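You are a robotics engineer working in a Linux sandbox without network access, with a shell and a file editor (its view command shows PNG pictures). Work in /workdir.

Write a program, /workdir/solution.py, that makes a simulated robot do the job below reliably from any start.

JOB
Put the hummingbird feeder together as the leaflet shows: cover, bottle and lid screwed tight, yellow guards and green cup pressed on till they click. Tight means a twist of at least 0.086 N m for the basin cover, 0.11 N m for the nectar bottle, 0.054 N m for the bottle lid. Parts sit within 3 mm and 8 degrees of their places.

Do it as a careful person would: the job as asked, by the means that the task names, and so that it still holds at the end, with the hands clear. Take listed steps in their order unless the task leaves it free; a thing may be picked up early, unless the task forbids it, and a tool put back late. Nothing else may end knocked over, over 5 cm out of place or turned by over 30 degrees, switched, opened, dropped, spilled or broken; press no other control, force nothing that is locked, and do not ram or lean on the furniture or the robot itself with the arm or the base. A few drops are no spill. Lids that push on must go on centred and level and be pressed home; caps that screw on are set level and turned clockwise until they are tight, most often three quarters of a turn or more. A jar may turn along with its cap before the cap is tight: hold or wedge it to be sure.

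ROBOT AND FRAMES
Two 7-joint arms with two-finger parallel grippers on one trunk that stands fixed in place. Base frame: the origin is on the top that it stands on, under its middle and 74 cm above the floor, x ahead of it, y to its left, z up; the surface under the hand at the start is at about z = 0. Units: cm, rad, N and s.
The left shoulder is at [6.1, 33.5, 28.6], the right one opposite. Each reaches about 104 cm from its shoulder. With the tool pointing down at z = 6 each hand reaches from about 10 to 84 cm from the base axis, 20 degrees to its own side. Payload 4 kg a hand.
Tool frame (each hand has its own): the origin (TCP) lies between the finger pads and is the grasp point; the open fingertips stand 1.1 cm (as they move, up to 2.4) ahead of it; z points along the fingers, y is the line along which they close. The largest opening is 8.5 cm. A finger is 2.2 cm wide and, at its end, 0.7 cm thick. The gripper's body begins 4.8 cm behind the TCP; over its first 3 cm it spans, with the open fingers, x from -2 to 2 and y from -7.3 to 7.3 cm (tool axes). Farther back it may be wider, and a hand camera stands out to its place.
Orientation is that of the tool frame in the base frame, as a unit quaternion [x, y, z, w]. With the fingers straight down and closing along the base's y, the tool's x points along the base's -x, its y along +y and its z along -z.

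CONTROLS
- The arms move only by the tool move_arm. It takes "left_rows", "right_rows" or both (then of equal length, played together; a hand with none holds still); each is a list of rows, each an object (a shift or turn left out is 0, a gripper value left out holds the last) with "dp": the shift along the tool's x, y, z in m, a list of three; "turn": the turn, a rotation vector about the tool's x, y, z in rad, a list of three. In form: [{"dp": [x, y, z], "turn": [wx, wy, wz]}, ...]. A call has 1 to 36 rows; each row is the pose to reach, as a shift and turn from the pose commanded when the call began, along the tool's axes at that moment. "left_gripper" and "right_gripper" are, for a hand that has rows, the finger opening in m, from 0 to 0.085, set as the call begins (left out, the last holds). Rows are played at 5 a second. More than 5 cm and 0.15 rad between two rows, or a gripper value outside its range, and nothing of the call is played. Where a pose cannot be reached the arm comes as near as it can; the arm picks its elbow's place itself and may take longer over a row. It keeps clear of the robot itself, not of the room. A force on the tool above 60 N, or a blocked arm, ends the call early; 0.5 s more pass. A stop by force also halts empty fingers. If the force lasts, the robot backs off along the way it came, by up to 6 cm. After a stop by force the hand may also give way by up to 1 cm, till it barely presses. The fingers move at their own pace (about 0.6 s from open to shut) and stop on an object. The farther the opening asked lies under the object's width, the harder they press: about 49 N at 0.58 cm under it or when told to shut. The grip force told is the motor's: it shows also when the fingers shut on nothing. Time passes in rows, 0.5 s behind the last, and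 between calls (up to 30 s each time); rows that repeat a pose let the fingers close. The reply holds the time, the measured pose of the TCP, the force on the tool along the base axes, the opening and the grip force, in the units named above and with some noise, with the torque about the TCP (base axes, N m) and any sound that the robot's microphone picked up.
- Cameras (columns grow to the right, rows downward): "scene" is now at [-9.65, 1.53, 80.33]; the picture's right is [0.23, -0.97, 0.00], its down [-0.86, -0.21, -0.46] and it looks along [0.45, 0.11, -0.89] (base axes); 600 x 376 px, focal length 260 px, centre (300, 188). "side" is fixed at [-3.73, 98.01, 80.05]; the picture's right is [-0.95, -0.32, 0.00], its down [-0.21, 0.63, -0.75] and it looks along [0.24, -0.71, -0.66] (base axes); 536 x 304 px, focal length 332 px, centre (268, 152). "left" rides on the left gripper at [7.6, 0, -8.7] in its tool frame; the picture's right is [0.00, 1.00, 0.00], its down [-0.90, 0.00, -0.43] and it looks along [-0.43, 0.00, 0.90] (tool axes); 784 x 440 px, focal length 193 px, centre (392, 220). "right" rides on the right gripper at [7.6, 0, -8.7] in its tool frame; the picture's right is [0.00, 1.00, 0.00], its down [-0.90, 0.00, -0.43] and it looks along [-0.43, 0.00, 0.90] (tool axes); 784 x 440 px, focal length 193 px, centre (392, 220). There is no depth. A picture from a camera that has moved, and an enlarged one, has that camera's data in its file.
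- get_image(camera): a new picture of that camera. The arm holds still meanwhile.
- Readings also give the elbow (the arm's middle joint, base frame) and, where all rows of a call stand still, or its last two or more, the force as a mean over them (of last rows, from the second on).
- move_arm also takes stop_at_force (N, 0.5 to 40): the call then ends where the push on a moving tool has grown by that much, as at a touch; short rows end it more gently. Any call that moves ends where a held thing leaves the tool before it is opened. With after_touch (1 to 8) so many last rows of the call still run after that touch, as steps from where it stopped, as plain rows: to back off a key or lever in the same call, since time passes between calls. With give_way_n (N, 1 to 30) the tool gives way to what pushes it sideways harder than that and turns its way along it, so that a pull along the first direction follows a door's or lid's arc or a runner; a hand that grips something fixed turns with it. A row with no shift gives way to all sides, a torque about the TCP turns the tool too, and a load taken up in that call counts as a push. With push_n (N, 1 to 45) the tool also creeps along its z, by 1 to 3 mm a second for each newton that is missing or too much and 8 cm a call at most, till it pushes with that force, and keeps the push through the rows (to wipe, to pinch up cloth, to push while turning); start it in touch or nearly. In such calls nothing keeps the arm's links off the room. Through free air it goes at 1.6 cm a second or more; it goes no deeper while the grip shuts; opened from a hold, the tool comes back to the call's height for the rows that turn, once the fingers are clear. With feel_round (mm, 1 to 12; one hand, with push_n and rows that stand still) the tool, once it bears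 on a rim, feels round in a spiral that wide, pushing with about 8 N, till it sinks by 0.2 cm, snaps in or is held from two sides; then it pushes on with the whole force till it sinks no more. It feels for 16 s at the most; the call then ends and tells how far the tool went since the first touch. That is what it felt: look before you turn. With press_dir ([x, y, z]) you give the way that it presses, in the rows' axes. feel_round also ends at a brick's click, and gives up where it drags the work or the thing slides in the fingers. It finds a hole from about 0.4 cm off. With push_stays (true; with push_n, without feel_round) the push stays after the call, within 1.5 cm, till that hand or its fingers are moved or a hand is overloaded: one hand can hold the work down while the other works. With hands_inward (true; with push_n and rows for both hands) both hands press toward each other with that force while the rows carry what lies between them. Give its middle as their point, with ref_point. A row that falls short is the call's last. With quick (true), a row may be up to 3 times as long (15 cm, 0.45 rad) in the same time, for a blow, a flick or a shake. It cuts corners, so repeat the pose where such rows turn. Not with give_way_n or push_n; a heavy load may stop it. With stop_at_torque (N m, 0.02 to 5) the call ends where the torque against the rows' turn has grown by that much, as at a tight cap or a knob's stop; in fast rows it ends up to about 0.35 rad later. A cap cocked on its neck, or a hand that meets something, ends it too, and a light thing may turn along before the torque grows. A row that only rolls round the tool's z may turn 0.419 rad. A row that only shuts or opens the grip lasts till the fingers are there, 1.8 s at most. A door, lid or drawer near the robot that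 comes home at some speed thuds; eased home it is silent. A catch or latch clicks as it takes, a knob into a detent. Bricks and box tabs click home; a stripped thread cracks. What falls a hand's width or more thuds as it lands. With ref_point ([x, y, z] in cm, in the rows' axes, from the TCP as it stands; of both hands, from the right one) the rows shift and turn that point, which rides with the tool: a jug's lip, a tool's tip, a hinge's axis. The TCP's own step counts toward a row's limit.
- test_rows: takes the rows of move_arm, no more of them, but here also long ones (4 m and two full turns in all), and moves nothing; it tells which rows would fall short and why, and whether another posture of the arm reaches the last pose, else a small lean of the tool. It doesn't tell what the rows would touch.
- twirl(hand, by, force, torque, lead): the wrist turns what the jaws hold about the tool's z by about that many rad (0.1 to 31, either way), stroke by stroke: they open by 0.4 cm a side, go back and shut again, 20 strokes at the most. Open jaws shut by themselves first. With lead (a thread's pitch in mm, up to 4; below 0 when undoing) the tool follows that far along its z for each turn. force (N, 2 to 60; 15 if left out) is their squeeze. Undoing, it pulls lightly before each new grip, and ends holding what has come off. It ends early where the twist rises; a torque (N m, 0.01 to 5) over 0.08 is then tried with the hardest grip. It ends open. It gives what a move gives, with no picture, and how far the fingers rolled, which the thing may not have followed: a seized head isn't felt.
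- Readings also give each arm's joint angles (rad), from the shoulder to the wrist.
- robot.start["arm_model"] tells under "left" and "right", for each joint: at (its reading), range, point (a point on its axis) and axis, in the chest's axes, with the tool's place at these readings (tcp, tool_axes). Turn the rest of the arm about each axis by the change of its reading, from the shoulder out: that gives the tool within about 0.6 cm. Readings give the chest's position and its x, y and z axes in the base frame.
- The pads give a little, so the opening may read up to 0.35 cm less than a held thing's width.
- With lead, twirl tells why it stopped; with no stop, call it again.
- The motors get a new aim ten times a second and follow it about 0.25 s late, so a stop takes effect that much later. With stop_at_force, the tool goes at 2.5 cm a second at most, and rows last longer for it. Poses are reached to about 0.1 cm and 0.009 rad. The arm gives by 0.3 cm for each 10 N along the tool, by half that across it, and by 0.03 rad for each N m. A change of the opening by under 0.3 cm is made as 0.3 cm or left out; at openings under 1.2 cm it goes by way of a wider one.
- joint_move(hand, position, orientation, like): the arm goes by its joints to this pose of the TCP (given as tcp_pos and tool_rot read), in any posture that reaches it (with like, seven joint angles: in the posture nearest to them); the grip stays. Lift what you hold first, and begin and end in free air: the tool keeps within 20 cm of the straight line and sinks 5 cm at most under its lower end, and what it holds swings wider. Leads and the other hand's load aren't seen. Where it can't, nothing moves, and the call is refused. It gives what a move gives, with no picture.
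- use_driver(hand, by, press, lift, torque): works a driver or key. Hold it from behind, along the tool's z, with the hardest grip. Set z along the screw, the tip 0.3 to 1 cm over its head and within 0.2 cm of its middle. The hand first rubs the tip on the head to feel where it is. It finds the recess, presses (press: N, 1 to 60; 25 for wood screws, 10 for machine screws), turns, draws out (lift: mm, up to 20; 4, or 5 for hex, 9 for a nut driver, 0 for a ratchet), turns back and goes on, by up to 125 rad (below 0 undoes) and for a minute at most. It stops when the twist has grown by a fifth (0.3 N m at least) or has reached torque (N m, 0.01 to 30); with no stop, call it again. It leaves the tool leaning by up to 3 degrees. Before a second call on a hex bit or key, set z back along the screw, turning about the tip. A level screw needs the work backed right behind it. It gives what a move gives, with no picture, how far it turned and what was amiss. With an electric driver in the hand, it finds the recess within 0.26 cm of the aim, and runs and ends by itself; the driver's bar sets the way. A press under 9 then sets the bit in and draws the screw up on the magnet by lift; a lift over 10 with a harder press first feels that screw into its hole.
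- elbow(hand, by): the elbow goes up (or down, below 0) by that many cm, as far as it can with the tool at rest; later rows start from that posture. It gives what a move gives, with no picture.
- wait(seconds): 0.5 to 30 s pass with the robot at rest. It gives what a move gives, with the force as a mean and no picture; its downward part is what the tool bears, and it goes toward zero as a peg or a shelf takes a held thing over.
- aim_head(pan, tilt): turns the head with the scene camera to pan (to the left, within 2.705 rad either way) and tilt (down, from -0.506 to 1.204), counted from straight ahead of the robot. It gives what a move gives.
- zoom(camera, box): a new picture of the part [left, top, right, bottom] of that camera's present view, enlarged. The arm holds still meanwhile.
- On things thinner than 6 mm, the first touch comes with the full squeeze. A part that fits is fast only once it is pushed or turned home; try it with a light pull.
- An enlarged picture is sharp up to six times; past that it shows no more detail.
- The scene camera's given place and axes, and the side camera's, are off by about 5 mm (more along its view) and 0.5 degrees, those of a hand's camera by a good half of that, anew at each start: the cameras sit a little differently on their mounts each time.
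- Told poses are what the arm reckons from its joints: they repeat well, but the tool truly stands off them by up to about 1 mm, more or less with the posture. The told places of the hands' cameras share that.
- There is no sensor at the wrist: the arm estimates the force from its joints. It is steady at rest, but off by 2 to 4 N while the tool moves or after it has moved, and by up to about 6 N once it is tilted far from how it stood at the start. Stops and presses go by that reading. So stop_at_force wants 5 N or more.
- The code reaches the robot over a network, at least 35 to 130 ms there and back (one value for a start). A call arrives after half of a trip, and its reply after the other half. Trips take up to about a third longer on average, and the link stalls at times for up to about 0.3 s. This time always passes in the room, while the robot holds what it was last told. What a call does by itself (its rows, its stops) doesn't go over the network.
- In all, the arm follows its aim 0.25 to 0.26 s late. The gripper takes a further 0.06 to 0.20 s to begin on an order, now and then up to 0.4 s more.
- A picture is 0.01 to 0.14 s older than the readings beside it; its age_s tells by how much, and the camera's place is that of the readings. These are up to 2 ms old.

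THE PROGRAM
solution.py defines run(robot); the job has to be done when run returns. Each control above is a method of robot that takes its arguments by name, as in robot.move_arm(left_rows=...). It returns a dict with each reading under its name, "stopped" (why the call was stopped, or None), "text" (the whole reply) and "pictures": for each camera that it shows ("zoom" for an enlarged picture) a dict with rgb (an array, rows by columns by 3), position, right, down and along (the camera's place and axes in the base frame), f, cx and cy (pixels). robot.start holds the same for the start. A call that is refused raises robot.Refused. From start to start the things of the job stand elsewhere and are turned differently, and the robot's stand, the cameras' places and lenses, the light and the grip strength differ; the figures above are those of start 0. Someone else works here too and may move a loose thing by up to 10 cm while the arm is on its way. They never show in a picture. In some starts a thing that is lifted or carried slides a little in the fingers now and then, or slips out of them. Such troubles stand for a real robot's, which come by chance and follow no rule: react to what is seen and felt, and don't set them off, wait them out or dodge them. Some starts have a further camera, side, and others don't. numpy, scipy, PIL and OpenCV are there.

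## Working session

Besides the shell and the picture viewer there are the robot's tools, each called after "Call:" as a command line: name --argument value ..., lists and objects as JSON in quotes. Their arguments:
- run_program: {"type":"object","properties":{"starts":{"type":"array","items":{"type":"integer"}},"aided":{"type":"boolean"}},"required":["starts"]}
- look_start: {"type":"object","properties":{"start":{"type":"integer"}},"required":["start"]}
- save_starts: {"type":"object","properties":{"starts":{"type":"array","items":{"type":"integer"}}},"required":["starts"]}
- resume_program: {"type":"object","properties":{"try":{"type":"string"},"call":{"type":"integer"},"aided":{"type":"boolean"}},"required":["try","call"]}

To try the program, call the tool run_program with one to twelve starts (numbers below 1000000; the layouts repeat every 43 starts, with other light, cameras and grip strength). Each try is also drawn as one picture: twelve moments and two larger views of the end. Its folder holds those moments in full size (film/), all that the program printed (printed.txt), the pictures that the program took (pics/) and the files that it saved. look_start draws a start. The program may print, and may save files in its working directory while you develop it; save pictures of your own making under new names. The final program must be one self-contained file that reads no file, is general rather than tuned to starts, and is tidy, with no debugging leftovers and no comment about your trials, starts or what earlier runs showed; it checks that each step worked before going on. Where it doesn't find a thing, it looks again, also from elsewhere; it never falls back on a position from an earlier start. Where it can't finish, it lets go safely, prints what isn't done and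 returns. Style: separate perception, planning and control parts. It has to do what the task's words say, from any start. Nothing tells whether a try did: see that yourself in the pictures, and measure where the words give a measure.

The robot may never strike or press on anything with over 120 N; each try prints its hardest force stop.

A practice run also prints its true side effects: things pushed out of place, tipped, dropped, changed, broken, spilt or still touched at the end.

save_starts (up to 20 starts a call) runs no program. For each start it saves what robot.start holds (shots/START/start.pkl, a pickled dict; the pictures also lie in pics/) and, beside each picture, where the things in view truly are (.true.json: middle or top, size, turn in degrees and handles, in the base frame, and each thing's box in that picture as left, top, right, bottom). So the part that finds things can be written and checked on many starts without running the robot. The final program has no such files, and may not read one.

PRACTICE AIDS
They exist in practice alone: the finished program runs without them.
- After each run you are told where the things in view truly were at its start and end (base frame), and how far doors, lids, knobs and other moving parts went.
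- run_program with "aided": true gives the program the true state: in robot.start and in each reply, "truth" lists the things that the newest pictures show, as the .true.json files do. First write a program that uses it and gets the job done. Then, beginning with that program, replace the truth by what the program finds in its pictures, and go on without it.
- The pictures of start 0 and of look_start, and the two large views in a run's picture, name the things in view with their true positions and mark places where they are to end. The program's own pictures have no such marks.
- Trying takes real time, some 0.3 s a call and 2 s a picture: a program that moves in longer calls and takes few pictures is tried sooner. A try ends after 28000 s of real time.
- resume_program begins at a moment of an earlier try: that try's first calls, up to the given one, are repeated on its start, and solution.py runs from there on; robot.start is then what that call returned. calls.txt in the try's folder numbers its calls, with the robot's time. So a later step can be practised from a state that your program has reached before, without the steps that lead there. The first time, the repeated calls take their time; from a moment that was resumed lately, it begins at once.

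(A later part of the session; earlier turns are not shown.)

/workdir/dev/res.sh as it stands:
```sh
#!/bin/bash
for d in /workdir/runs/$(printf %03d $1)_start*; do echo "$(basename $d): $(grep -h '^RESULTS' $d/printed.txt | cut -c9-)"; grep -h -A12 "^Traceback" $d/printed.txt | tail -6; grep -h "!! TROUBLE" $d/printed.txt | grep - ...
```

Call:
run_program --starts '[212,213,214,215,216,217,218,219,220,221,222,223]' --aided true

```text
start 212: the program ran to its end; ended at 928 s after 518 calls; force stops 0; side effects: none; picture: runs/075_start212/film.png
truly, at the start (base frame, cm): feeder basin middle [49.6, -10.4, 1.7], turned 2.0 degrees; perch ring middle [67.3, 9.6, 0.5], turned 23.0 degrees; port flower middle [30.8, 0.9, 0.4], turned -113.0 degrees; port flower middle [37.5, -10.8, 0.4], turned -113.0 degrees; port flower middle [13.3, 11.4, 0.4], turned -60.0 degrees; port flower middle [46.9, 11.1, 0.4], turned -112.0 degrees; seal ring middle [41.7, -21.6, 1.5], turned -166.0 degrees; basin cover middle [95.1, -5.7, 1.5], turned 8.0 degrees; bee guard middle [19.2, -26.1, 0.7], turned -39.0 degrees; bee guard middle [38.3, 0.0, 0.7], turned 10.0 degrees; bee guard middle [51.4, 1.2, 0.7], turned -57.0 degrees; nectar bottle middle [41.1, 11.3, 2.6], turned 118.0 degrees; bottle lid middle [41.1, -33.4, 1.2], turned -112.0 degrees; ant moat middle [28.1, 15.5, 2.4], turned 12.0 degrees; drying block middle [41.7, -21.6, 0.7], turned -166.0 degrees; leaflet middle [77.8, -29.1, 13.3], turned -179.0 degrees
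truly, at the end (base frame, cm): feeder basin middle [26.5, -10.4, 1.7], turned -82.0 degrees; perch ring middle [26.7, -10.3, 2.1], turned -82.0 degrees; port flower middle [30.9, -10.2, 4.2], turned -177.0 degrees; port flower middle [26.8, -14.8, 4.2], turned 170.0 degrees; port flower middle [26.3, -6.1, 4.2], turned 15.0 degrees; port flower middle [22.2, -10.7, 4.2], turned -160.0 degrees; seal ring middle [26.6, -10.4, 4.0], turned -133.0 degrees; basin cover middle [26.5, -10.4, 4.0], turned 3.0 degrees; bee guard middle [26.3, -6.0, 5.3], turned -127.0 degrees; bee guard middle [22.1, -10.6, 5.3], turned -29.0 degrees; bee guard middle [26.7, -14.8, 5.3], turned 143.0 degrees; nectar bottle middle [26.5, -10.4, 10.4], turned -151.0 degrees; bottle lid middle [26.5, -10.4, 17.0], turned -119.0 degrees; ant moat middle [26.5, -10.4, 20.5], turned 180.0 degrees
5 2.044 
 517  920.7   < track_feeder True cover [ 26.52 -10.33] z2.58 y66 t0.0 s1.80 TRUE [26.5, -10.4] y3.0 t0 z[2.6, 5.5] best 0.81 
 517  920.7  > empty_hand
 518  927.5    . r J  [32.77, -7.88, 76.09] F [-0.4, 0.0, -0.3] Tz -0.18 w 6.4 g 0.1 q3,7 0.024 -0.002 
                                                                                                                                                                                                                                                                                                                                                                                                                                                                                                                                                                                                                                                                                                                                                                                                                                                                                                                                                                                                                                                                                                                                                                                                                                                                                                   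                                                                                                                                                                                                                                                                                                                                                                                                                                                                                                                                                                                                                                                                                                                                                                                                                                                                                                                                                                                     
END calls 518 t 927.5 mounted 15

start 213: the program ran to its end; ended at 683 s after 416 calls; force stops 0; side effects: none; picture: runs/075_start213/film.png
truly, at the start (base frame, cm): feeder basin middle [60.2, -8.0, 1.7], turned 143.0 degrees; perch ring middle [70.5, 21.0, 0.5], turned 168.0 degrees; port flower middle [29.6, 15.7, 0.4], turned 57.0 degrees; port flower middle [61.1, 5.5, 0.4], turned -128.0 degrees; port flower middle [31.1, -4.0, 0.4], turned -83.0 degrees; port flower middle [32.3, 8.3, 0.4], turned -3.0 degrees; seal ring middle [40.4, -15.5, 1.5], turned -178.0 degrees; basin cover middle [91.4, -5.4, 1.5], turned 87.0 degrees; bee guard middle [38.2, -24.6, 0.7], turned -63.0 degrees; bee guard middle [36.8, -4.9, 0.7], turned -58.0 degrees; bee guard middle [40.5, -2.7, 0.7], turned 133.0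 degrees; bee guard middle [17.9, -0.7, 0.7], turned -123.0 degrees; nectar bottle middle [18.2, -10.1, 2.6], turned 116.0 degrees; bottle lid middle [53.1, 11.5, 1.2], turned -80.0 degrees; ant moat middle [5.9, -9.8, 2.4], turned 119.0 degrees; leaflet middle [74.6, -31.8, 13.3], turned -177.0 degrees
truly, at the end (base frame, cm): perch ring middle [66.6, -8.9, 2.1], turned 71.0 degrees; port flower middle [68.1, -15.1, 0.4], turned 140.0 degrees; port flower middle [65.7, -13.1, 4.2], turned -104.0 degrees; port flower middle [62.2, -8.0, 4.2], turned -130.0 degrees; port flower middle [67.3, -4.5, 4.2], turned -83.0 degrees; seal ring middle [40.4, -15.5, 1.5], turned -178.0 degrees; basin cover middle [66.5, -8.8, 4.0], turned 169.0 degrees; bee guard middle [38.2, -24.6, 0.7], turned -63.0 degrees; bee guard middle [17.9, -0.7, 0.7], turned -123.0 degrees; nectar bottle middle [18.2, -10.1, 2.6], turned 116.0 degrees; bottle lid middle [53.1, 11.5, 1.2], turned -80.0 degrees; ant moat middle [5.9, -9.8, 2.4], turned 119.0 degrees
wer is out of reach
Not done: port flower, bee guard, seal ring, nectar bottle, bottle lid, ant moat; the port flower is out of reach.
 415  663.9  > empty_hand
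 416  682.7    . r J  [32.78, -7.95, 76.06] F [-1.8, -0.3, -0.2] Tz -0.39 w 4.04 g 0.1 q3,7 -0.162 -0.01 
                                                                                                                                                                                                                                                                                                                                                                                                                                                                                                                                                                                                                                                                                                                                                                                                                                                                                                                                                                                                                                                                                                                                                                                                                                                                                                                                                                                                                                                                                                                                                                                                                                                                                                                                                                                                                                                                                                                                                                                                                                                                                                                                                                                                                                                                                        
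END calls 416 t 682.7 mounted 6

start 214: the program ran to its end; ended at 824 s after 474 calls; force stops 0; side effects: none; picture: runs/075_start214/film.png
truly, at the start (base frame, cm): feeder basin middle [49.8, 2.8, 1.7], turned 180.0 degrees; perch ring middle [71.6, 3.6, 0.5], turned -102.0 degrees; port flower middle [51.8, -15.6, 0.4], turned -37.0 degrees; port flower middle [21.8, 5.8, 0.4], turned -26.0 degrees; port flower middle [25.2, -8.2, 0.4], turned 15.0 degrees; port flower middle [12.6, -25.6, 0.4], turned 115.0 degrees; seal ring middle [37.0, -3.9, 1.5], turned 147.0 degrees; basin cover middle [92.1, 7.6, 1.5], turned -178.0 degrees; bee guard middle [50.0, -9.2, 0.7], turned -16.0 degrees; bee guard middle [33.4, -28.5, 0.7], turned 15.0 degrees; bee guard middle [19.6, -15.4, 0.7], turned 8.0 degrees; nectar bottle middle [19.3, 18.8, 2.6], turned 89.0 degrees; bottle lid middle [37.5, 22.0, 1.2], turned -25.0 degrees; ant moat middle [16.4, -5.5, 2.4], turned -148.0 degrees; drying block middle [37.0, -3.9, 0.7], turned 147.0 degrees; leaflet middle [72.1, -32.1, 13.3], turned -179.0 degrees
truly, at the end (base frame, cm): feeder basin middle [51.1, 2.7, 1.7], turned 82.0 degrees; perch ring middle [51.1, 2.7, 2.1], turned -156.0 degrees; port flower middle [49.9, 6.9, 4.2], turned -75.0 degrees; port flower middle [46.8, 1.6, 4.2], turned -105.0 degrees; port flower middle [55.3, 3.8, 4.2], turned -87.0 degrees; seal ring middle [51.1, 2.7, 4.0], turned 59.0 degrees; basin cover middle [51.1, 2.7, 4.0], turned 15.0 degrees; bee guard middle [46.8, 1.6, 5.3], turned -74.0 degrees; bee guard middle [50.0, 7.0, 5.3], turned 0.0 degrees; bee guard middle [55.3, 3.8, 5.3], turned -78.0 degrees; nectar bottle middle [51.1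, 2.7, 10.4], turned -164.0 degrees; bottle lid middle [51.1, 2.7, 17.0], turned -17.0 degrees; ant moat middle [51.1, 2.7, 20.5], turned -106.0 degrees
0.038 0.623 
 473  820.1   < track_feeder True cover [51.12  2.68] z2.58 y171 t0.0 s1.79 TRUE [51.1, 2.7] y15.0 t0 z[2.6, 5.5] best 0.96 
 473  820.1  > empty_hand
 474  823.6    . r J  [32.87, -7.84, 76.05] F [0.6, -0.5, 2.6] Tz 0.25 w 6.4 g 0.0 q3,7 -0.012 0.002 
                                                                                                                                                                                                                                                                                                                                                                                                                                                                                                                                                                                                                                                                                                                                                                                                                                                                                                                                                                                                                                                                                                                                                                                                                                                                                                                                                                                                                                                                                                                                                                                                                                                                                                                                                                                                                                                                                                                                                                                                                                                             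                                                                                                                                                                                                                           
END calls 474 t 823.6 mounted 15

start 215: the program ran to its end; ended at 1053 s after 598 calls; force stops 0; side effects: none; picture: runs/075_start215/film.png
truly, at the start (base frame, cm): feeder basin middle [32.6, 19.2, 1.7], turned -111.0 degrees; perch ring middle [36.8, 41.0, 0.5], turned 106.0 degrees; port flower middle [51.0, -4.2, 0.4], turned 167.0 degrees; port flower middle [26.0, -25.6, 0.4], turned -123.0 degrees; port flower middle [52.5, -13.0, 0.4], turned -135.0 degrees; port flower middle [27.4, 2.6, 0.4], turned 2.0 degrees; seal ring middle [43.2, 3.5, 1.5], turned -79.0 degrees; basin cover middle [30.6, 60.6, 1.5], turned 168.0 degrees; bee guard middle [36.5, 8.0, 0.7], turned 98.0 degrees; bee guard middle [22.5, 6.1, 0.7], turned -76.0 degrees; bee guard middle [27.3, 7.9, 0.7], turned 96.0 degrees; nectar bottle middle [46.4, -31.1, 2.6], turned 13.0 degrees; bottle lid middle [39.9, -7.5, 1.2], turned -120.0 degrees; ant moat middle [24.1, -17.0, 2.4], turned 40.0 degrees; leaflet middle [61.6, 25.0, 13.3], turned -94.0 degrees; drying block middle [43.2, 3.5, 0.7], turned -79.0 degrees
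truly, at the end (base frame, cm): feeder basin middle [34.4, 22.4, 1.7], turned -39.0 degrees; perch ring middle [34.4, 22.4, 2.1], turned -3.0 degrees; port flower middle [34.0, 26.8, 4.2], turned -7.0 degrees; port flower middle [38.8, 22.7, 4.2], turned -155.0 degrees; port flower middle [34.7, 18.0, 4.2], turned -104.0 degrees; port flower middle [30.0, 22.1, 4.2], turned 47.0 degrees; seal ring middle [34.4, 22.4, 4.0], turned -132.0 degrees; basin cover middle [34.4, 22.4, 4.0], turned 94.0 degrees; bee guard middle [38.8, 22.7, 5.3], turned 79.0 degrees; bee guard middle [34.6, 18.0, 5.3], turned -90.0 degrees; bee guard middle [30.0, 22.1, 5.3], turned 83.0 degrees; nectar bottle middle [34.4, 22.4, 10.4], turned 85.0 degrees; bottle lid middle [34.4, 22.4, 17.0], turned -119.0 degrees; ant moat middle [34.4, 22.4, 20.5], turned 150.0 degrees
072 1.468 
 597 1047.3   < track_feeder True cover [34.46 22.24] z2.58 y180 t0.0 s0.90 TRUE [34.4, 22.4] y94.0 t0 z[2.6, 5.5] best 0.92 
 597 1047.3  > empty_hand
 598 1052.5    . l J  [42.63, 32.81, 76.12] F [1.1, -0.2, -2.0] Tz 0.02 w 6.4 g 0.1 q3,7 0.155 0.007 
                                                                                                                                                                                                                                                                                                                                                                                                                                                                                                                                                                                                                                                                                                                                                                                                                                                                                                                                                                                                                                                                                                                                                                                                                                                                                                                      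                                                                                                                                                                                                                                                                                                                                                                                                                                                                                                                                                                                                                                                                                                                                                                                                                                                                                                                                                                  
END calls 598 t 1052.5 mounted 15

start 216: the program ran to its end; ended at 944 s after 516 calls; force stops 0; side effects: none; picture: runs/075_start216/film.png
truly, at the start (base frame, cm): feeder basin middle [18.5, 26.9, 1.7], turned -90.0 degrees; perch ring middle [30.0, 46.5, 0.5], turned 177.0 degrees; port flower middle [15.8, -11.4, 0.4], turned 163.0 degrees; port flower middle [34.7, 31.3, 0.4], turned 170.0 degrees; port flower middle [29.4, 20.1, 0.4], turned -73.0 degrees; port flower middle [35.6, 20.8, 0.4], turned -107.0 degrees; seal ring middle [43.1, 15.9, 1.5], turned -85.0 degrees; basin cover middle [20.5, 72.0, 1.5], turned 7.0 degrees; bee guard middle [17.0, 15.7, 0.7], turned -97.0 degrees; bee guard middle [34.7, -24.5, 0.7], turned -31.0 degrees; bee guard middle [34.1, 15.0, 0.7], turned 42.0 degrees; bee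 guard middle [35.5, -15.6, 0.7], turned 68.0 degrees; nectar bottle middle [25.9, -15.4, 2.6], turned 157.0 degrees; bottle lid middle [31.4, 0.6, 1.2], turned -135.0 degrees; ant moat middle [52.3, -3.9, 2.4], turned -120.0 degrees; leaflet middle [55.2, 50.6, 13.3], turned -98.0 degrees
truly, at the end (base frame, cm): feeder basin middle [48.5, -19.6, 1.7], turned 11.0 degrees; perch ring middle [48.5, -19.5, 2.1], turned -19.0 degrees; port flower middle [51.0, -16.0, 4.2], turned 174.0 degrees; port flower middle [45.9, -23.1, 4.2], turned -143.0 degrees; port flower middle [44.9, -17.0, 4.2], turned -54.0 degrees; port flower middle [52.0, -22.2, 4.2], turned 103.0 degrees; seal ring middle [48.5, -19.6, 4.0], turned -169.0 degrees; basin cover middle [48.5, -19.6, 4.0], turned -126.0 degrees; bee guard middle [52.0, -22.2, 5.3], turned 36.0 degrees; bee guard middle [45.9, -23.1, 5.3], turned -66.0 degrees; bee guard middle [44.9, -17.0, 5.3], turned -101.0 degrees; nectar bottle middle [48.5, -19.6, 10.4], turned -161.0 degrees; bottle lid middle [48.5, -19.6, 17.0], turned -141.0 degrees; ant moat middle [48.5, -19.6, 20.5], turned 105.0 degrees
.847 
 515  937.5   < track_feeder True cover [ 48.2  -19.54] z2.58 y-65 t0.0 s0.90 TRUE [48.5, -19.6] y-126.0 t0 z[2.6, 5.5] best 0.82 
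 515  937.5  > empty_hand
 516  943.8    . r J  [32.76, -7.88, 76.07] F [-1.1, -1.6, 1.3] Tz 0.1 w 6.44 g 0.0 q3,7 -0.14 -0.014 
                                                                                                                                                                                                                                                                                                                                                                                                                                                                                                                                                                                                                                                                                                                                                                                                                                                                                                                                                                                                                                                                                                                                                                                                                                                                                                                                                                                                                                                                                                                                                                                                                                                                                                                                                                                                                                                                                                                                                                                                                                                                                                                                                                                                                                                                                        
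END calls 516 t 943.8 mounted 15

start 217: the program ran to its end; ended at 1153 s after 652 calls; force stops 0; side effects: none; picture: runs/075_start217/film.png
truly, at the start (base frame, cm): feeder basin middle [29.6, 20.5, 1.7], turned 66.0 degrees; perch ring middle [29.7, 42.0, 0.5], turned -18.0 degrees; port flower middle [8.3, -8.2, 0.4], turned -25.0 degrees; port flower middle [17.7, 20.8, 0.4], turned 53.0 degrees; port flower middle [24.1, -10.5, 0.4], turned 26.0 degrees; port flower middle [50.6, -9.5, 0.4], turned 40.0 degrees; seal ring middle [39.2, 5.7, 1.5], turned -104.0 degrees; basin cover middle [31.8, 64.1, 1.5], turned 177.0 degrees; bee guard middle [34.2, -7.7, 0.7], turned -93.0 degrees; bee guard middle [46.2, -14.5, 0.7], turned 165.0 degrees; bee guard middle [18.3, -18.4, 0.7], turned -24.0 degrees; bee guard middle [46.5, -19.3, 0.7], turned -48.0 degrees; nectar bottle middle [23.5, 4.3, 2.6], turned 175.0 degrees; bottle lid middle [46.2, 18.5, 1.2], turned 170.0 degrees; ant moat middle [48.8, -1.0, 2.4], turned -26.0 degrees; leaflet middle [56.7, 49.9, 13.3], turned -98.0 degrees
truly, at the end (base frame, cm): feeder basin middle [34.9, -23.7, 1.7], turned -82.0 degrees; perch ring middle [34.8, -23.8, 2.1], turned 123.0 degrees; port flower middle [33.5, -19.6, 4.2], turned -71.0 degrees; port flower middle [30.7, -25.2, 4.2], turned 61.0 degrees; port flower middle [39.0, -22.3, 4.2], turned -40.0 degrees; port flower middle [36.3, -27.9, 4.2], turned -113.0 degrees; seal ring middle [34.9, -23.8, 4.0], turned -117.0 degrees; basin cover middle [34.9, -23.7, 4.0], turned -71.0 degrees; bee guard middle [36.3, -27.9, 5.3], turned 124.0 degrees; bee guard middle [39.0, -22.3, 5.3], turned -51.0 degrees; bee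 guard middle [30.7, -25.2, 5.3], turned -8.0 degrees; bee guard middle [33.4, -19.6, 5.3], turned -151.0 degrees; nectar bottle middle [34.9, -23.7, 10.4], turned -74.0 degrees; bottle lid middle [34.9, -23.7, 17.0], turned -168.0 degrees; ant moat middle [34.9, -23.7, 20.5], turned 108.0 degrees
52 
 651 1149.2   < track_feeder True cover [ 34.72 -23.81] z2.58 y174 t0.0 s0.45 TRUE [34.9, -23.7] y-71.0 t0 z[2.6, 5.5] best 0.69 
 651 1149.2  > empty_hand
 652 1152.9    . l J  [42.74, 32.87, 76.08] F [-2.2, -0.6, -2.7] Tz -0.02 w 6.32 g 0.1 q3,7 0.106 0.007 
                                                                                                                                                                                                                                                                                                                                                                                                                                                                                                                                                                                                                                                                                                                                                                                                                                                                                                                                                                                                                                                                                                                                                                                                                                                                                                                                                                                                                                                                                                                                                                                                                                                                                                                                                                                                                                                                                                            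                                                                                                                                                                                                                                                                                                                                                                            
END calls 652 t 1152.9 mounted 15

start 218: the program ran to its end; ended at 771 s after 447 calls; force stops 0; side effects: none; picture: runs/075_start218/film.png
truly, at the start (base frame, cm): feeder basin middle [51.8, 1.4, 1.7], turned 178.0 degrees; perch ring middle [76.6, 10.1, 0.5], turned -103.0 degrees; port flower middle [42.8, 11.5, 0.4], turned 3.0 degrees; port flower middle [31.6, -7.6, 0.4], turned 50.0 degrees; port flower middle [14.2, -23.3, 0.4], turned 161.0 degrees; port flower middle [26.8, 21.2, 0.4], turned -142.0 degrees; seal ring middle [40.1, -6.9, 1.5], turned -173.0 degrees; basin cover middle [95.7, -7.9, 1.5], turned -94.0 degrees; bee guard middle [37.6, 17.3, 0.7], turned -78.0 degrees; bee guard middle [50.1, 15.8, 0.7], turned -171.0 degrees; bee guard middle [60.6, 7.9, 0.7], turned 77.0 degrees; bee guard middle [13.7, -11.7, 0.7], turned -50.0 degrees; nectar bottle middle [11.7, 3.4, 2.6], turned 50.0 degrees; bottle lid middle [63.8, -15.9, 1.2], turned -166.0 degrees; ant moat middle [36.5, 1.7, 2.4], turned -144.0 degrees; drying block middle [40.1, -6.9, 0.7], turned -173.0 degrees
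truly, at the end (base frame, cm): feeder basin middle [53.2, 1.6, 1.7], turned 86.0 degrees; perch ring middle [53.2, 1.6, 2.1], turned 106.0 degrees; port flower middle [52.8, 5.9, 4.2], turned -42.0 degrees; port flower middle [57.5, 1.9, 4.2], turned 5.0 degrees; port flower middle [53.5, -2.8, 4.2], turned -67.0 degrees; port flower middle [48.8, 1.1, 4.2], turned 125.0 degrees; seal ring middle [53.1, 1.5, 4.0], turned 140.0 degrees; basin cover middle [53.2, 1.6, 4.0], turned -85.0 degrees; bee guard middle [52.8, 6.0, 5.3], turned 3.0 degrees; bee guard middle [53.5, -2.8, 5.3], turned 76.0 degrees; bee guard middle [57.5, 2.0, 5.3], turned 35.0 degrees; bee guard middle [48.8, 1.2, 5.3], turned 58.0 degrees; nectar bottle middle [53.2, 1.6, 10.4], turned -168.0 degrees; bottle lid middle [53.2, 1.6, 17.0], turned -172.0 degrees; ant moat middle [53.2, 1.6, 20.5], turned 82.0 degrees
04 1.484 
 446  766.0   < track_feeder True cover [53.16  1.33] z2.58 y69 t0.0 s1.70 TRUE [53.2, 1.6] y-85.0 t0 z[2.6, 5.5] best 0.74 
 446  766.0  > empty_hand
 447  771.2    . l J  [42.63, 32.87, 76.12] F [-1.9, -0.7, -0.9] Tz -0.02 w 6.44 g 0.0 q3,7 0.075 0.003 
                                                                                                                                                                                                                                                                                                                                                                                                                                                                                                                                                                                                                                                                                                                                                                                                                                                                                                                                                                                                                                                                                                                                                                                                                                                                            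                                                                                                                                                                                                                                                                                                                                                                                                                                                                                                                                                                                                                                                                                                                                                                                                                                                                                                                                                                                                            
END calls 447 t 771.2 mounted 15

start 219: the program ran to its end; ended at 828 s after 478 calls; force stops 0; side effects: none; picture: runs/075_start219/film.png
truly, at the start (base frame, cm): feeder basin middle [42.3, -10.8, 1.7], turned 7.0 degrees; perch ring middle [64.6, 9.7, 0.5], turned 145.0 degrees; port flower middle [12.6, -7.8, 0.4], turned 163.0 degrees; port flower middle [43.8, 11.5, 0.4], turned -76.0 degrees; port flower middle [37.2, 4.6, 0.4], turned -94.0 degrees; port flower middle [27.2, 16.3, 0.4], turned -110.0 degrees; seal ring middle [25.0, -13.9, 1.5], turned 179.0 degrees; basin cover middle [91.3, -8.4, 1.5], turned 55.0 degrees; bee guard middle [-1.0, -14.3, 0.7], turned -174.0 degrees; bee guard middle [24.9, -29.5, 0.7], turned 49.0 degrees; bee guard middle [37.8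, 14.4, 0.7], turned -179.0 degrees; bee guard middle [0.1, 10.6, 0.7], turned 21.0 degrees; nectar bottle middle [28.9, 0.3, 2.6], turned -60.0 degrees; bottle lid middle [3.6, -22.4, 1.2], turned -134.0 degrees; ant moat middle [35.9, 22.4, 2.4], turned -48.0 degrees; leaflet middle [64.3, -29.4, 13.3], turned 178.0 degrees
truly, at the end (base frame, cm): feeder basin middle [50.3, -2.8, 1.7], turned -83.0 degrees; perch ring middle [50.3, -2.7, 2.1], turned 12.0 degrees; port flower middle [46.0, -2.0, 4.2], turned -146.0 degrees; port flower middle [49.5, -7.0, 4.2], turned 158.0 degrees; port flower middle [54.6, -3.5, 4.2], turned -130.0 degrees; port flower middle [51.0, 1.6, 4.2], turned 141.0 degrees; seal ring middle [50.3, -2.8, 4.0], turned 124.0 degrees; basin cover middle [50.3, -2.8, 4.0], turned -10.0 degrees; bee guard middle [54.6, -3.5, 5.3], turned 133.0 degrees; bee guard middle [45.9, -2.0, 5.3], turned 78.0 degrees; bee guard middle [49.5, -7.1, 5.3], turned -38.0 degrees; nectar bottle middle [50.3, -2.8, 10.4], turned 134.0 degrees; bottle lid middle [50.3, -2.8, 17.0], turned 24.0 degrees; ant moat middle [50.3, -2.8, 20.5], turned 81.0 degrees
033 1.66 
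 477  822.1   < track_feeder True cover [50.13 -2.82] z2.58 y-31 t0.0 s1.79 TRUE [50.3, -2.8] y-10.0 t0 z[2.6, 5.5] best 0.89 
 477  822.1  > empty_hand
 478  827.9    . l J  [42.66, 32.87, 76.2] F [-2.0, 0.0, -0.3] Tz -0.07 w 6.37 g 0.0 q3,7 0.155 0.014 
                                                                                                                                                                                                                                                                                                                                                                                                                                                                                                                                                                                                                                                                                                                                                                                                                                                                                                                                                                                                                                                                                                                                                                                                                                                                                                                                                                                                                                                                                                                                                                                                                                                                                                                                                                                                                                                                                                                                                                                                                                                                                                                                                                                                                                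                                                        
END calls 478 t 827.9 mounted 15

start 220: the program ran to its end; ended at 896 s after 489 calls; force stops 0; side effects: none; picture: runs/075_start220/film.png
truly, at the start (base frame, cm): feeder basin middle [34.4, 21.0, 1.7], turned 149.0 degrees; perch ring middle [36.4, 45.2, 0.5], turned 117.0 degrees; port flower middle [28.0, -0.4, 0.4], turned -55.0 degrees; port flower middle [19.2, -23.6, 0.4], turned 61.0 degrees; port flower middle [30.9, 6.3, 0.4], turned -83.0 degrees; port flower middle [18.6, -0.4, 0.4], turned -172.0 degrees; seal ring middle [39.6, 2.4, 1.5], turned -95.0 degrees; basin cover middle [32.9, 67.2, 1.5], turned 29.0 degrees; bee guard middle [13.7, 30.2, 0.7], turned 51.0 degrees; bee guard middle [13.3, -2.6, 0.7], turned 31.0 degrees; bee guard middle [24.1, 7.0, 0.7], turned 103.0 degrees; bee guard middle [37.7, -28.5, 0.7], turned 166.0 degrees; nectar bottle middle [47.1, -13.6, 2.6], turned 22.0 degrees; bottle lid middle [17.2, 17.9, 1.2], turned -62.0 degrees; ant moat middle [7.0, -8.8, 2.4], turned -146.0 degrees; drying block middle [39.6, 2.4, 0.7], turned -95.0 degrees
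truly, at the end (base frame, cm): feeder basin middle [34.8, 21.4, 1.7], turned 61.0 degrees; perch ring middle [34.8, 21.2, 2.1], turned 20.0 degrees; port flower middle [38.5, 23.7, 4.2], turned -45.0 degrees; port flower middle [32.5, 25.1, 4.2], turned -41.0 degrees; port flower middle [37.1, 17.6, 4.2], turned -161.0 degrees; port flower middle [31.1, 19.0, 4.2], turned -47.0 degrees; seal ring middle [34.8, 21.3, 4.0], turned -102.0 degrees; basin cover middle [34.8, 21.4, 4.0], turned -58.0 degrees; bee guard middle [31.1, 19.0, 5.3], turned -29.0 degrees; bee guard middle [37.1, 17.6, 5.3], turned -107.0 degrees; bee guard middle [32.5, 25.1, 5.3], turned 60.0 degrees; bee guard middle [38.5, 23.7, 5.3], turned -149.0 degrees; nectar bottle middle [34.8, 21.4, 10.4], turned 134.0 degrees; bottle lid middle [34.8, 21.4, 17.0], turned 6.0 degrees; ant moat middle [34.8, 21.4, 20.5], turned 93.0 degrees
05 0.916 
 488  891.5   < track_feeder True cover [34.82 21.19] z2.58 y-173 t0.0 s0.45 TRUE [34.8, 21.4] y-58.0 t0 z[2.6, 5.5] best 0.89 
 488  891.5  > empty_hand
 489  896.4    . l J  [42.65, 32.87, 76.09] F [-0.1, -0.9, 2.6] Tz 0.3 w 6.36 g 0.1 q3,7 0.232 0.016 
                                                                                                                                                                                                                                                                                                                                                                                                                                                                                                                                                                                                                                                                                                                                                                                                                                                                                                                                                                                                                                                                                                                                                                                                                                                          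                                                                                                                                                                                                                                                                                                                                                                                                                                                                                                                                                                                                                                                                                                                                                                                                                                                                                                                                                                                                                              
END calls 489 t 896.4 mounted 15

start 221: the program ran to its end; ended at 765 s after 414 calls; force stops 0; side effects: none; picture: runs/075_start221/film.png
truly, at the start (base frame, cm): feeder basin middle [18.8, 18.0, 1.7], turned 68.0 degrees; perch ring middle [24.0, 41.8, 0.5], turned 8.0 degrees; port flower middle [30.6, -2.3, 0.4], turned 59.0 degrees; port flower middle [22.6, -14.4, 0.4], turned -86.0 degrees; port flower middle [50.8, 4.5, 0.4], turned 124.0 degrees; port flower middle [54.4, -17.8, 0.4], turned -172.0 degrees; seal ring middle [40.5, -6.8, 1.5], turned -58.0 degrees; basin cover middle [20.0, 60.6, 1.5], turned 92.0 degrees; bee guard middle [52.1, -32.6, 0.7], turned 67.0 degrees; bee guard middle [32.4, 10.6, 0.7], turned 111.0 degrees; bee guard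 middle [42.5, 3.5, 0.7], turned 91.0 degrees; bee guard middle [51.9, -11.1, 0.7], turned 44.0 degrees; nectar bottle middle [27.2, -27.5, 2.6], turned -75.0 degrees; bottle lid middle [42.1, 11.8, 1.2], turned -4.0 degrees; ant moat middle [37.8, -34.0, 2.4], turned 167.0 degrees; leaflet middle [60.3, 33.9, 13.3], turned -92.0 degrees
truly, at the end (base frame, cm): feeder basin middle [-0.1, 18.1, 1.7], turned 23.0 degrees; perch ring middle [-0.3, 18.1, 2.1], turned 23.0 degrees; port flower middle [-3.9, 20.3, 4.2], turned 90.0 degrees; port flower middle [-2.2, 14.3, 4.2], turned 104.0 degrees; port flower middle [3.8, 16.0, 4.2], turned -46.0 degrees; port flower middle [16.0, 20.4, 0.4], turned -66.0 degrees; seal ring middle [40.5, -6.8, 1.5], turned -58.0 degrees; basin cover middle [-0.1, 18.1, 4.0], turned 151.0 degrees; nectar bottle middle [27.2, -27.5, 2.6], turned -75.0 degrees; bottle lid middle [42.1, 11.8, 1.2], turned -4.0 degrees; ant moat middle [37.8, -34.0, 2.4], turned 167.0 degrees
RUE [16.0, 20.4] y-66.0 t0 z[0.0, 0.8]  
 413  760.7   < track_down None flower [16.04 20.37] z0.00 y-126 t0.0 s1.72 TRUE [16.0, 20.4] y-66.0 t0 z[0.0, 0.8] (2.8s cpu)
 414  765.4    . r J  [32.7, -7.92, 76.11] F [2.1, 1.4, 1.2] Tz -0.06 w 3.61 g 0.1 q3,7 0.016 0.0 
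                                                                                                                                                                                                                                                                                                                                                                                                                                                                                                                                                                                                                                                                                                                                                                                                                                                                                                                                                                                                                                                                                                                                                                                                                                                                                                                                                                                                                                                                                                                                                                                                                                                                                                                                                                                                                                                                                                                                                                                                                                                                                                                                                                                                                                                                                        
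END calls 414 t 765.4 mounted 6

start 222: the program ran to its end; ended at 952 s after 558 calls; force stops 0; side effects: none; picture: runs/075_start222/film.png
truly, at the start (base frame, cm): feeder basin middle [20.9, 27.0, 1.7], turned 177.0 degrees; perch ring middle [26.8, 45.1, 0.5], turned -94.0 degrees; port flower middle [20.7, 14.0, 0.4], turned -156.0 degrees; port flower middle [29.3, 0.4, 0.4], turned -109.0 degrees; port flower middle [21.3, 5.5, 0.4], turned -179.0 degrees; port flower middle [35.5, -9.1, 0.4], turned -94.0 degrees; seal ring middle [38.9, 3.2, 1.5], turned -72.0 degrees; basin cover middle [32.6, 64.2, 1.5], turned 79.0 degrees; bee guard middle [52.1, -8.4, 0.7], turned -70.0 degrees; bee guard middle [42.0, 27.6, 0.7], turned -101.0 degrees; bee guard middle [31.3, 19.3, 0.7], turned -129.0 degrees; bee guard middle [31.6, 8.5, 0.7], turned -64.0 degrees; nectar bottle middle [17.5, -23.3, 2.6], turned -171.0 degrees; bottle lid middle [39.6, 18.0, 1.2], turned 121.0 degrees; ant moat middle [48.9, -17.9, 2.4], turned -79.0 degrees; drying block middle [38.9, 3.2, 0.7], turned -72.0 degrees
truly, at the end (base frame, cm): feeder basin middle [57.1, 3.9, 1.7], turned -29.0 degrees; perch ring middle [57.1, 3.8, 2.1], turned 52.0 degrees; port flower middle [55.8, -0.3, 4.2], turned -124.0 degrees; port flower middle [58.4, 8.1, 4.2], turned -65.0 degrees; port flower middle [52.9, 5.2, 4.2], turned 26.0 degrees; port flower middle [61.3, 2.6, 4.2], turned -138.0 degrees; seal ring middle [57.1, 3.9, 4.0], turned -147.0 degrees; basin cover middle [57.1, 3.9, 4.0], turned -17.0 degrees; bee guard middle [58.4, 8.1, 5.3], turned 6.0 degrees; bee guard middle [61.3, 2.6, 5.3], turned 67.0 degrees; bee guard middle [55.8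, -0.3, 5.3], turned -88.0 degrees; nectar bottle middle [57.1, 3.9, 10.4], turned -14.0 degrees; bottle lid middle [57.1, 3.9, 17.0], turned 159.0 degrees; ant moat middle [57.1, 3.9, 20.5], turned 152.0 degrees
19 -1.138 
 557  947.8   < track_feeder True cover [57.4   3.82] z2.58 y-43 t0.0 s1.32 TRUE [57.1, 3.9] y-17.0 t0 z[2.6, 5.5] best 0.83 
 557  947.8  > empty_hand
 558  951.9    . r J  [32.76, -7.92, 76.11] F [0.7, 1.0, 0.3] Tz 0.15 w 6.41 g 0.0 q3,7 -0.112 -0.009 
                                                                                                                                                                                                                                                                                                                                                                                                                                                                                                                                                                                                                                                                                                                                                                                                                                                                                                                                                                                                                                                                                                                                                                                                                                                                                                                                                                                                                                                                                                                                                                                                                                                                                                                                                                                                                                                                                                                                                                                                 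                                                                                                                                                                                                                                                                                       
END calls 558 t 951.9 mounted 15

start 223: the program ran to its end; ended at 1025 s after 568 calls; force stops 0; side effects: none; picture: runs/075_start223/film.png
truly, at the start (base frame, cm): feeder basin middle [33.2, 29.6, 1.7], turned -50.0 degrees; perch ring middle [49.4, 39.8, 0.5], turned -129.0 degrees; port flower middle [8.6, 7.2, 0.4], turned 10.0 degrees; port flower middle [45.1, -3.4, 0.4], turned 10.0 degrees; port flower middle [21.4, 16.8, 0.4], turned 38.0 degrees; port flower middle [14.5, -5.4, 0.4], turned -48.0 degrees; seal ring middle [39.4, 8.0, 1.5], turned -136.0 degrees; basin cover middle [61.4, 56.2, 1.5], turned -30.0 degrees; bee guard middle [31.9, -20.7, 0.7], turned -145.0 degrees; bee guard middle [32.6, -0.2, 0.7], turned -24.0 degrees; bee guard middle [-3.8, -10.7, 0.7], turned 60.0 degrees; bee guard middle [32.9, 16.9, 0.7], turned 139.0 degrees; nectar bottle middle [24.7, 8.7, 2.6], turned 64.0 degrees; bottle lid middle [24.6, -5.7, 1.2], turned -71.0 degrees; ant moat middle [8.5, -17.2, 2.4], turned -115.0 degrees; drying block middle [39.4, 8.0, 0.7], turned -136.0 degrees
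truly, at the end (base frame, cm): feeder basin middle [36.8, 29.4, 1.7], turned 176.0 degrees; perch ring middle [36.6, 29.5, 2.1], turned 134.0 degrees; port flower middle [41.1, 29.9, 4.2], turned -95.0 degrees; port flower middle [36.3, 33.7, 4.2], turned 78.0 degrees; port flower middle [32.4, 29.0, 4.2], turned 83.0 degrees; port flower middle [37.2, 25.1, 4.2], turned 19.0 degrees; seal ring middle [36.8, 29.4, 4.0], turned -115.0 degrees; basin cover middle [36.8, 29.4, 4.0], turned -84.0 degrees; bee guard middle [41.1, 29.9, 5.3], turned 74.0 degrees; bee guard middle [32.4, 29.0, 5.3], turned -103.0 degrees; bee guard middle [36.3, 33.8, 5.3], turned 96.0 degrees; bee guard middle [37.2, 25.0, 5.3], turned 146.0 degrees; nectar bottle middle [36.8, 29.4, 10.4], turned -88.0 degrees; bottle lid middle [36.8, 29.4, 17.0], turned 118.0 degrees; ant moat middle [36.8, 29.4, 20.5], turned 137.0 degrees
052 0.935 
 567 1020.5   < track_feeder True cover [36.88 29.35] z2.58 y-21 t0.0 s1.35 TRUE [36.8, 29.4] y-84.0 t0 z[2.6, 5.5] best 0.74 
 567 1020.5  > empty_hand
 568 1025.3    . l J  [42.65, 32.86, 76.1] F [0.4, 2.5, -0.9] Tz -0.4 w 6.39 g 0.1 q3,7 0.154 0.012 
                                                                                                                                                                                                                                                                                                                                                                                                                                                                                                                                                                                                                                                                                                                                                                                                                                                                                                                                                                                                                                                                                                                                                                                                                                                            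                                                                                                                                                                                                                                                                                                                                                                                                                                                                                                                                                                                                                                                                                                                                                                                                                                                                                                                                                                                                                            
END calls 568 t 1025.3 mounted 15
```

```bash
cd /workdir && dev/res.sh 75 900
```

```text
075_start212: 
149 what the right hand held slipped out of it|208 something is in the way of the nectar bottle|385 the seal ring doesn't sit in its place|
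075_start213: 
40 what the left hand held slipped out of it|82 the fingers missed the perch ring|125 what the right hand held slipped out of it|271 the port flower is not where it was|415 the port flower is out of reach|
075_start214: 

075_start215: 
42 the fingers missed the feeder basin|85 what the left hand held slipped out of it|381 the seal ring doesn't sit in its place|404 what the right hand held slipped out of it|
075_start216: 
363 the seal ring doesn't sit in its place|
075_start217: 
35 the feeder basin slipped out of the fingers|57 what the right hand held slipped out of it|76 what the left hand held slipped out of it|204 what the right hand held slipped out of it|235 the fingers missed the port flower|
075_start218: 
44 the fingers missed the perch ring|
075_start219: 

075_start220: 
56 what the left hand held slipped out of it|212 the fingers missed the bee guard|343 what the left hand held slipped out of it|
075_start221: 
43 the fingers missed the perch ring|148 what the left hand held slipped out of it|202 what the right hand held slipped out of it|296 the port flower can't be held over the feede|396 what the right hand held slipped out of it|
075_start222: 
33 what the right hand held slipped out of it|178 the port flower slipped out of the fingers|208 the fingers missed the port flower|
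075_start223: 
44 the fingers missed the feeder basin|418 the seal ring doesn't sit in its place|
```

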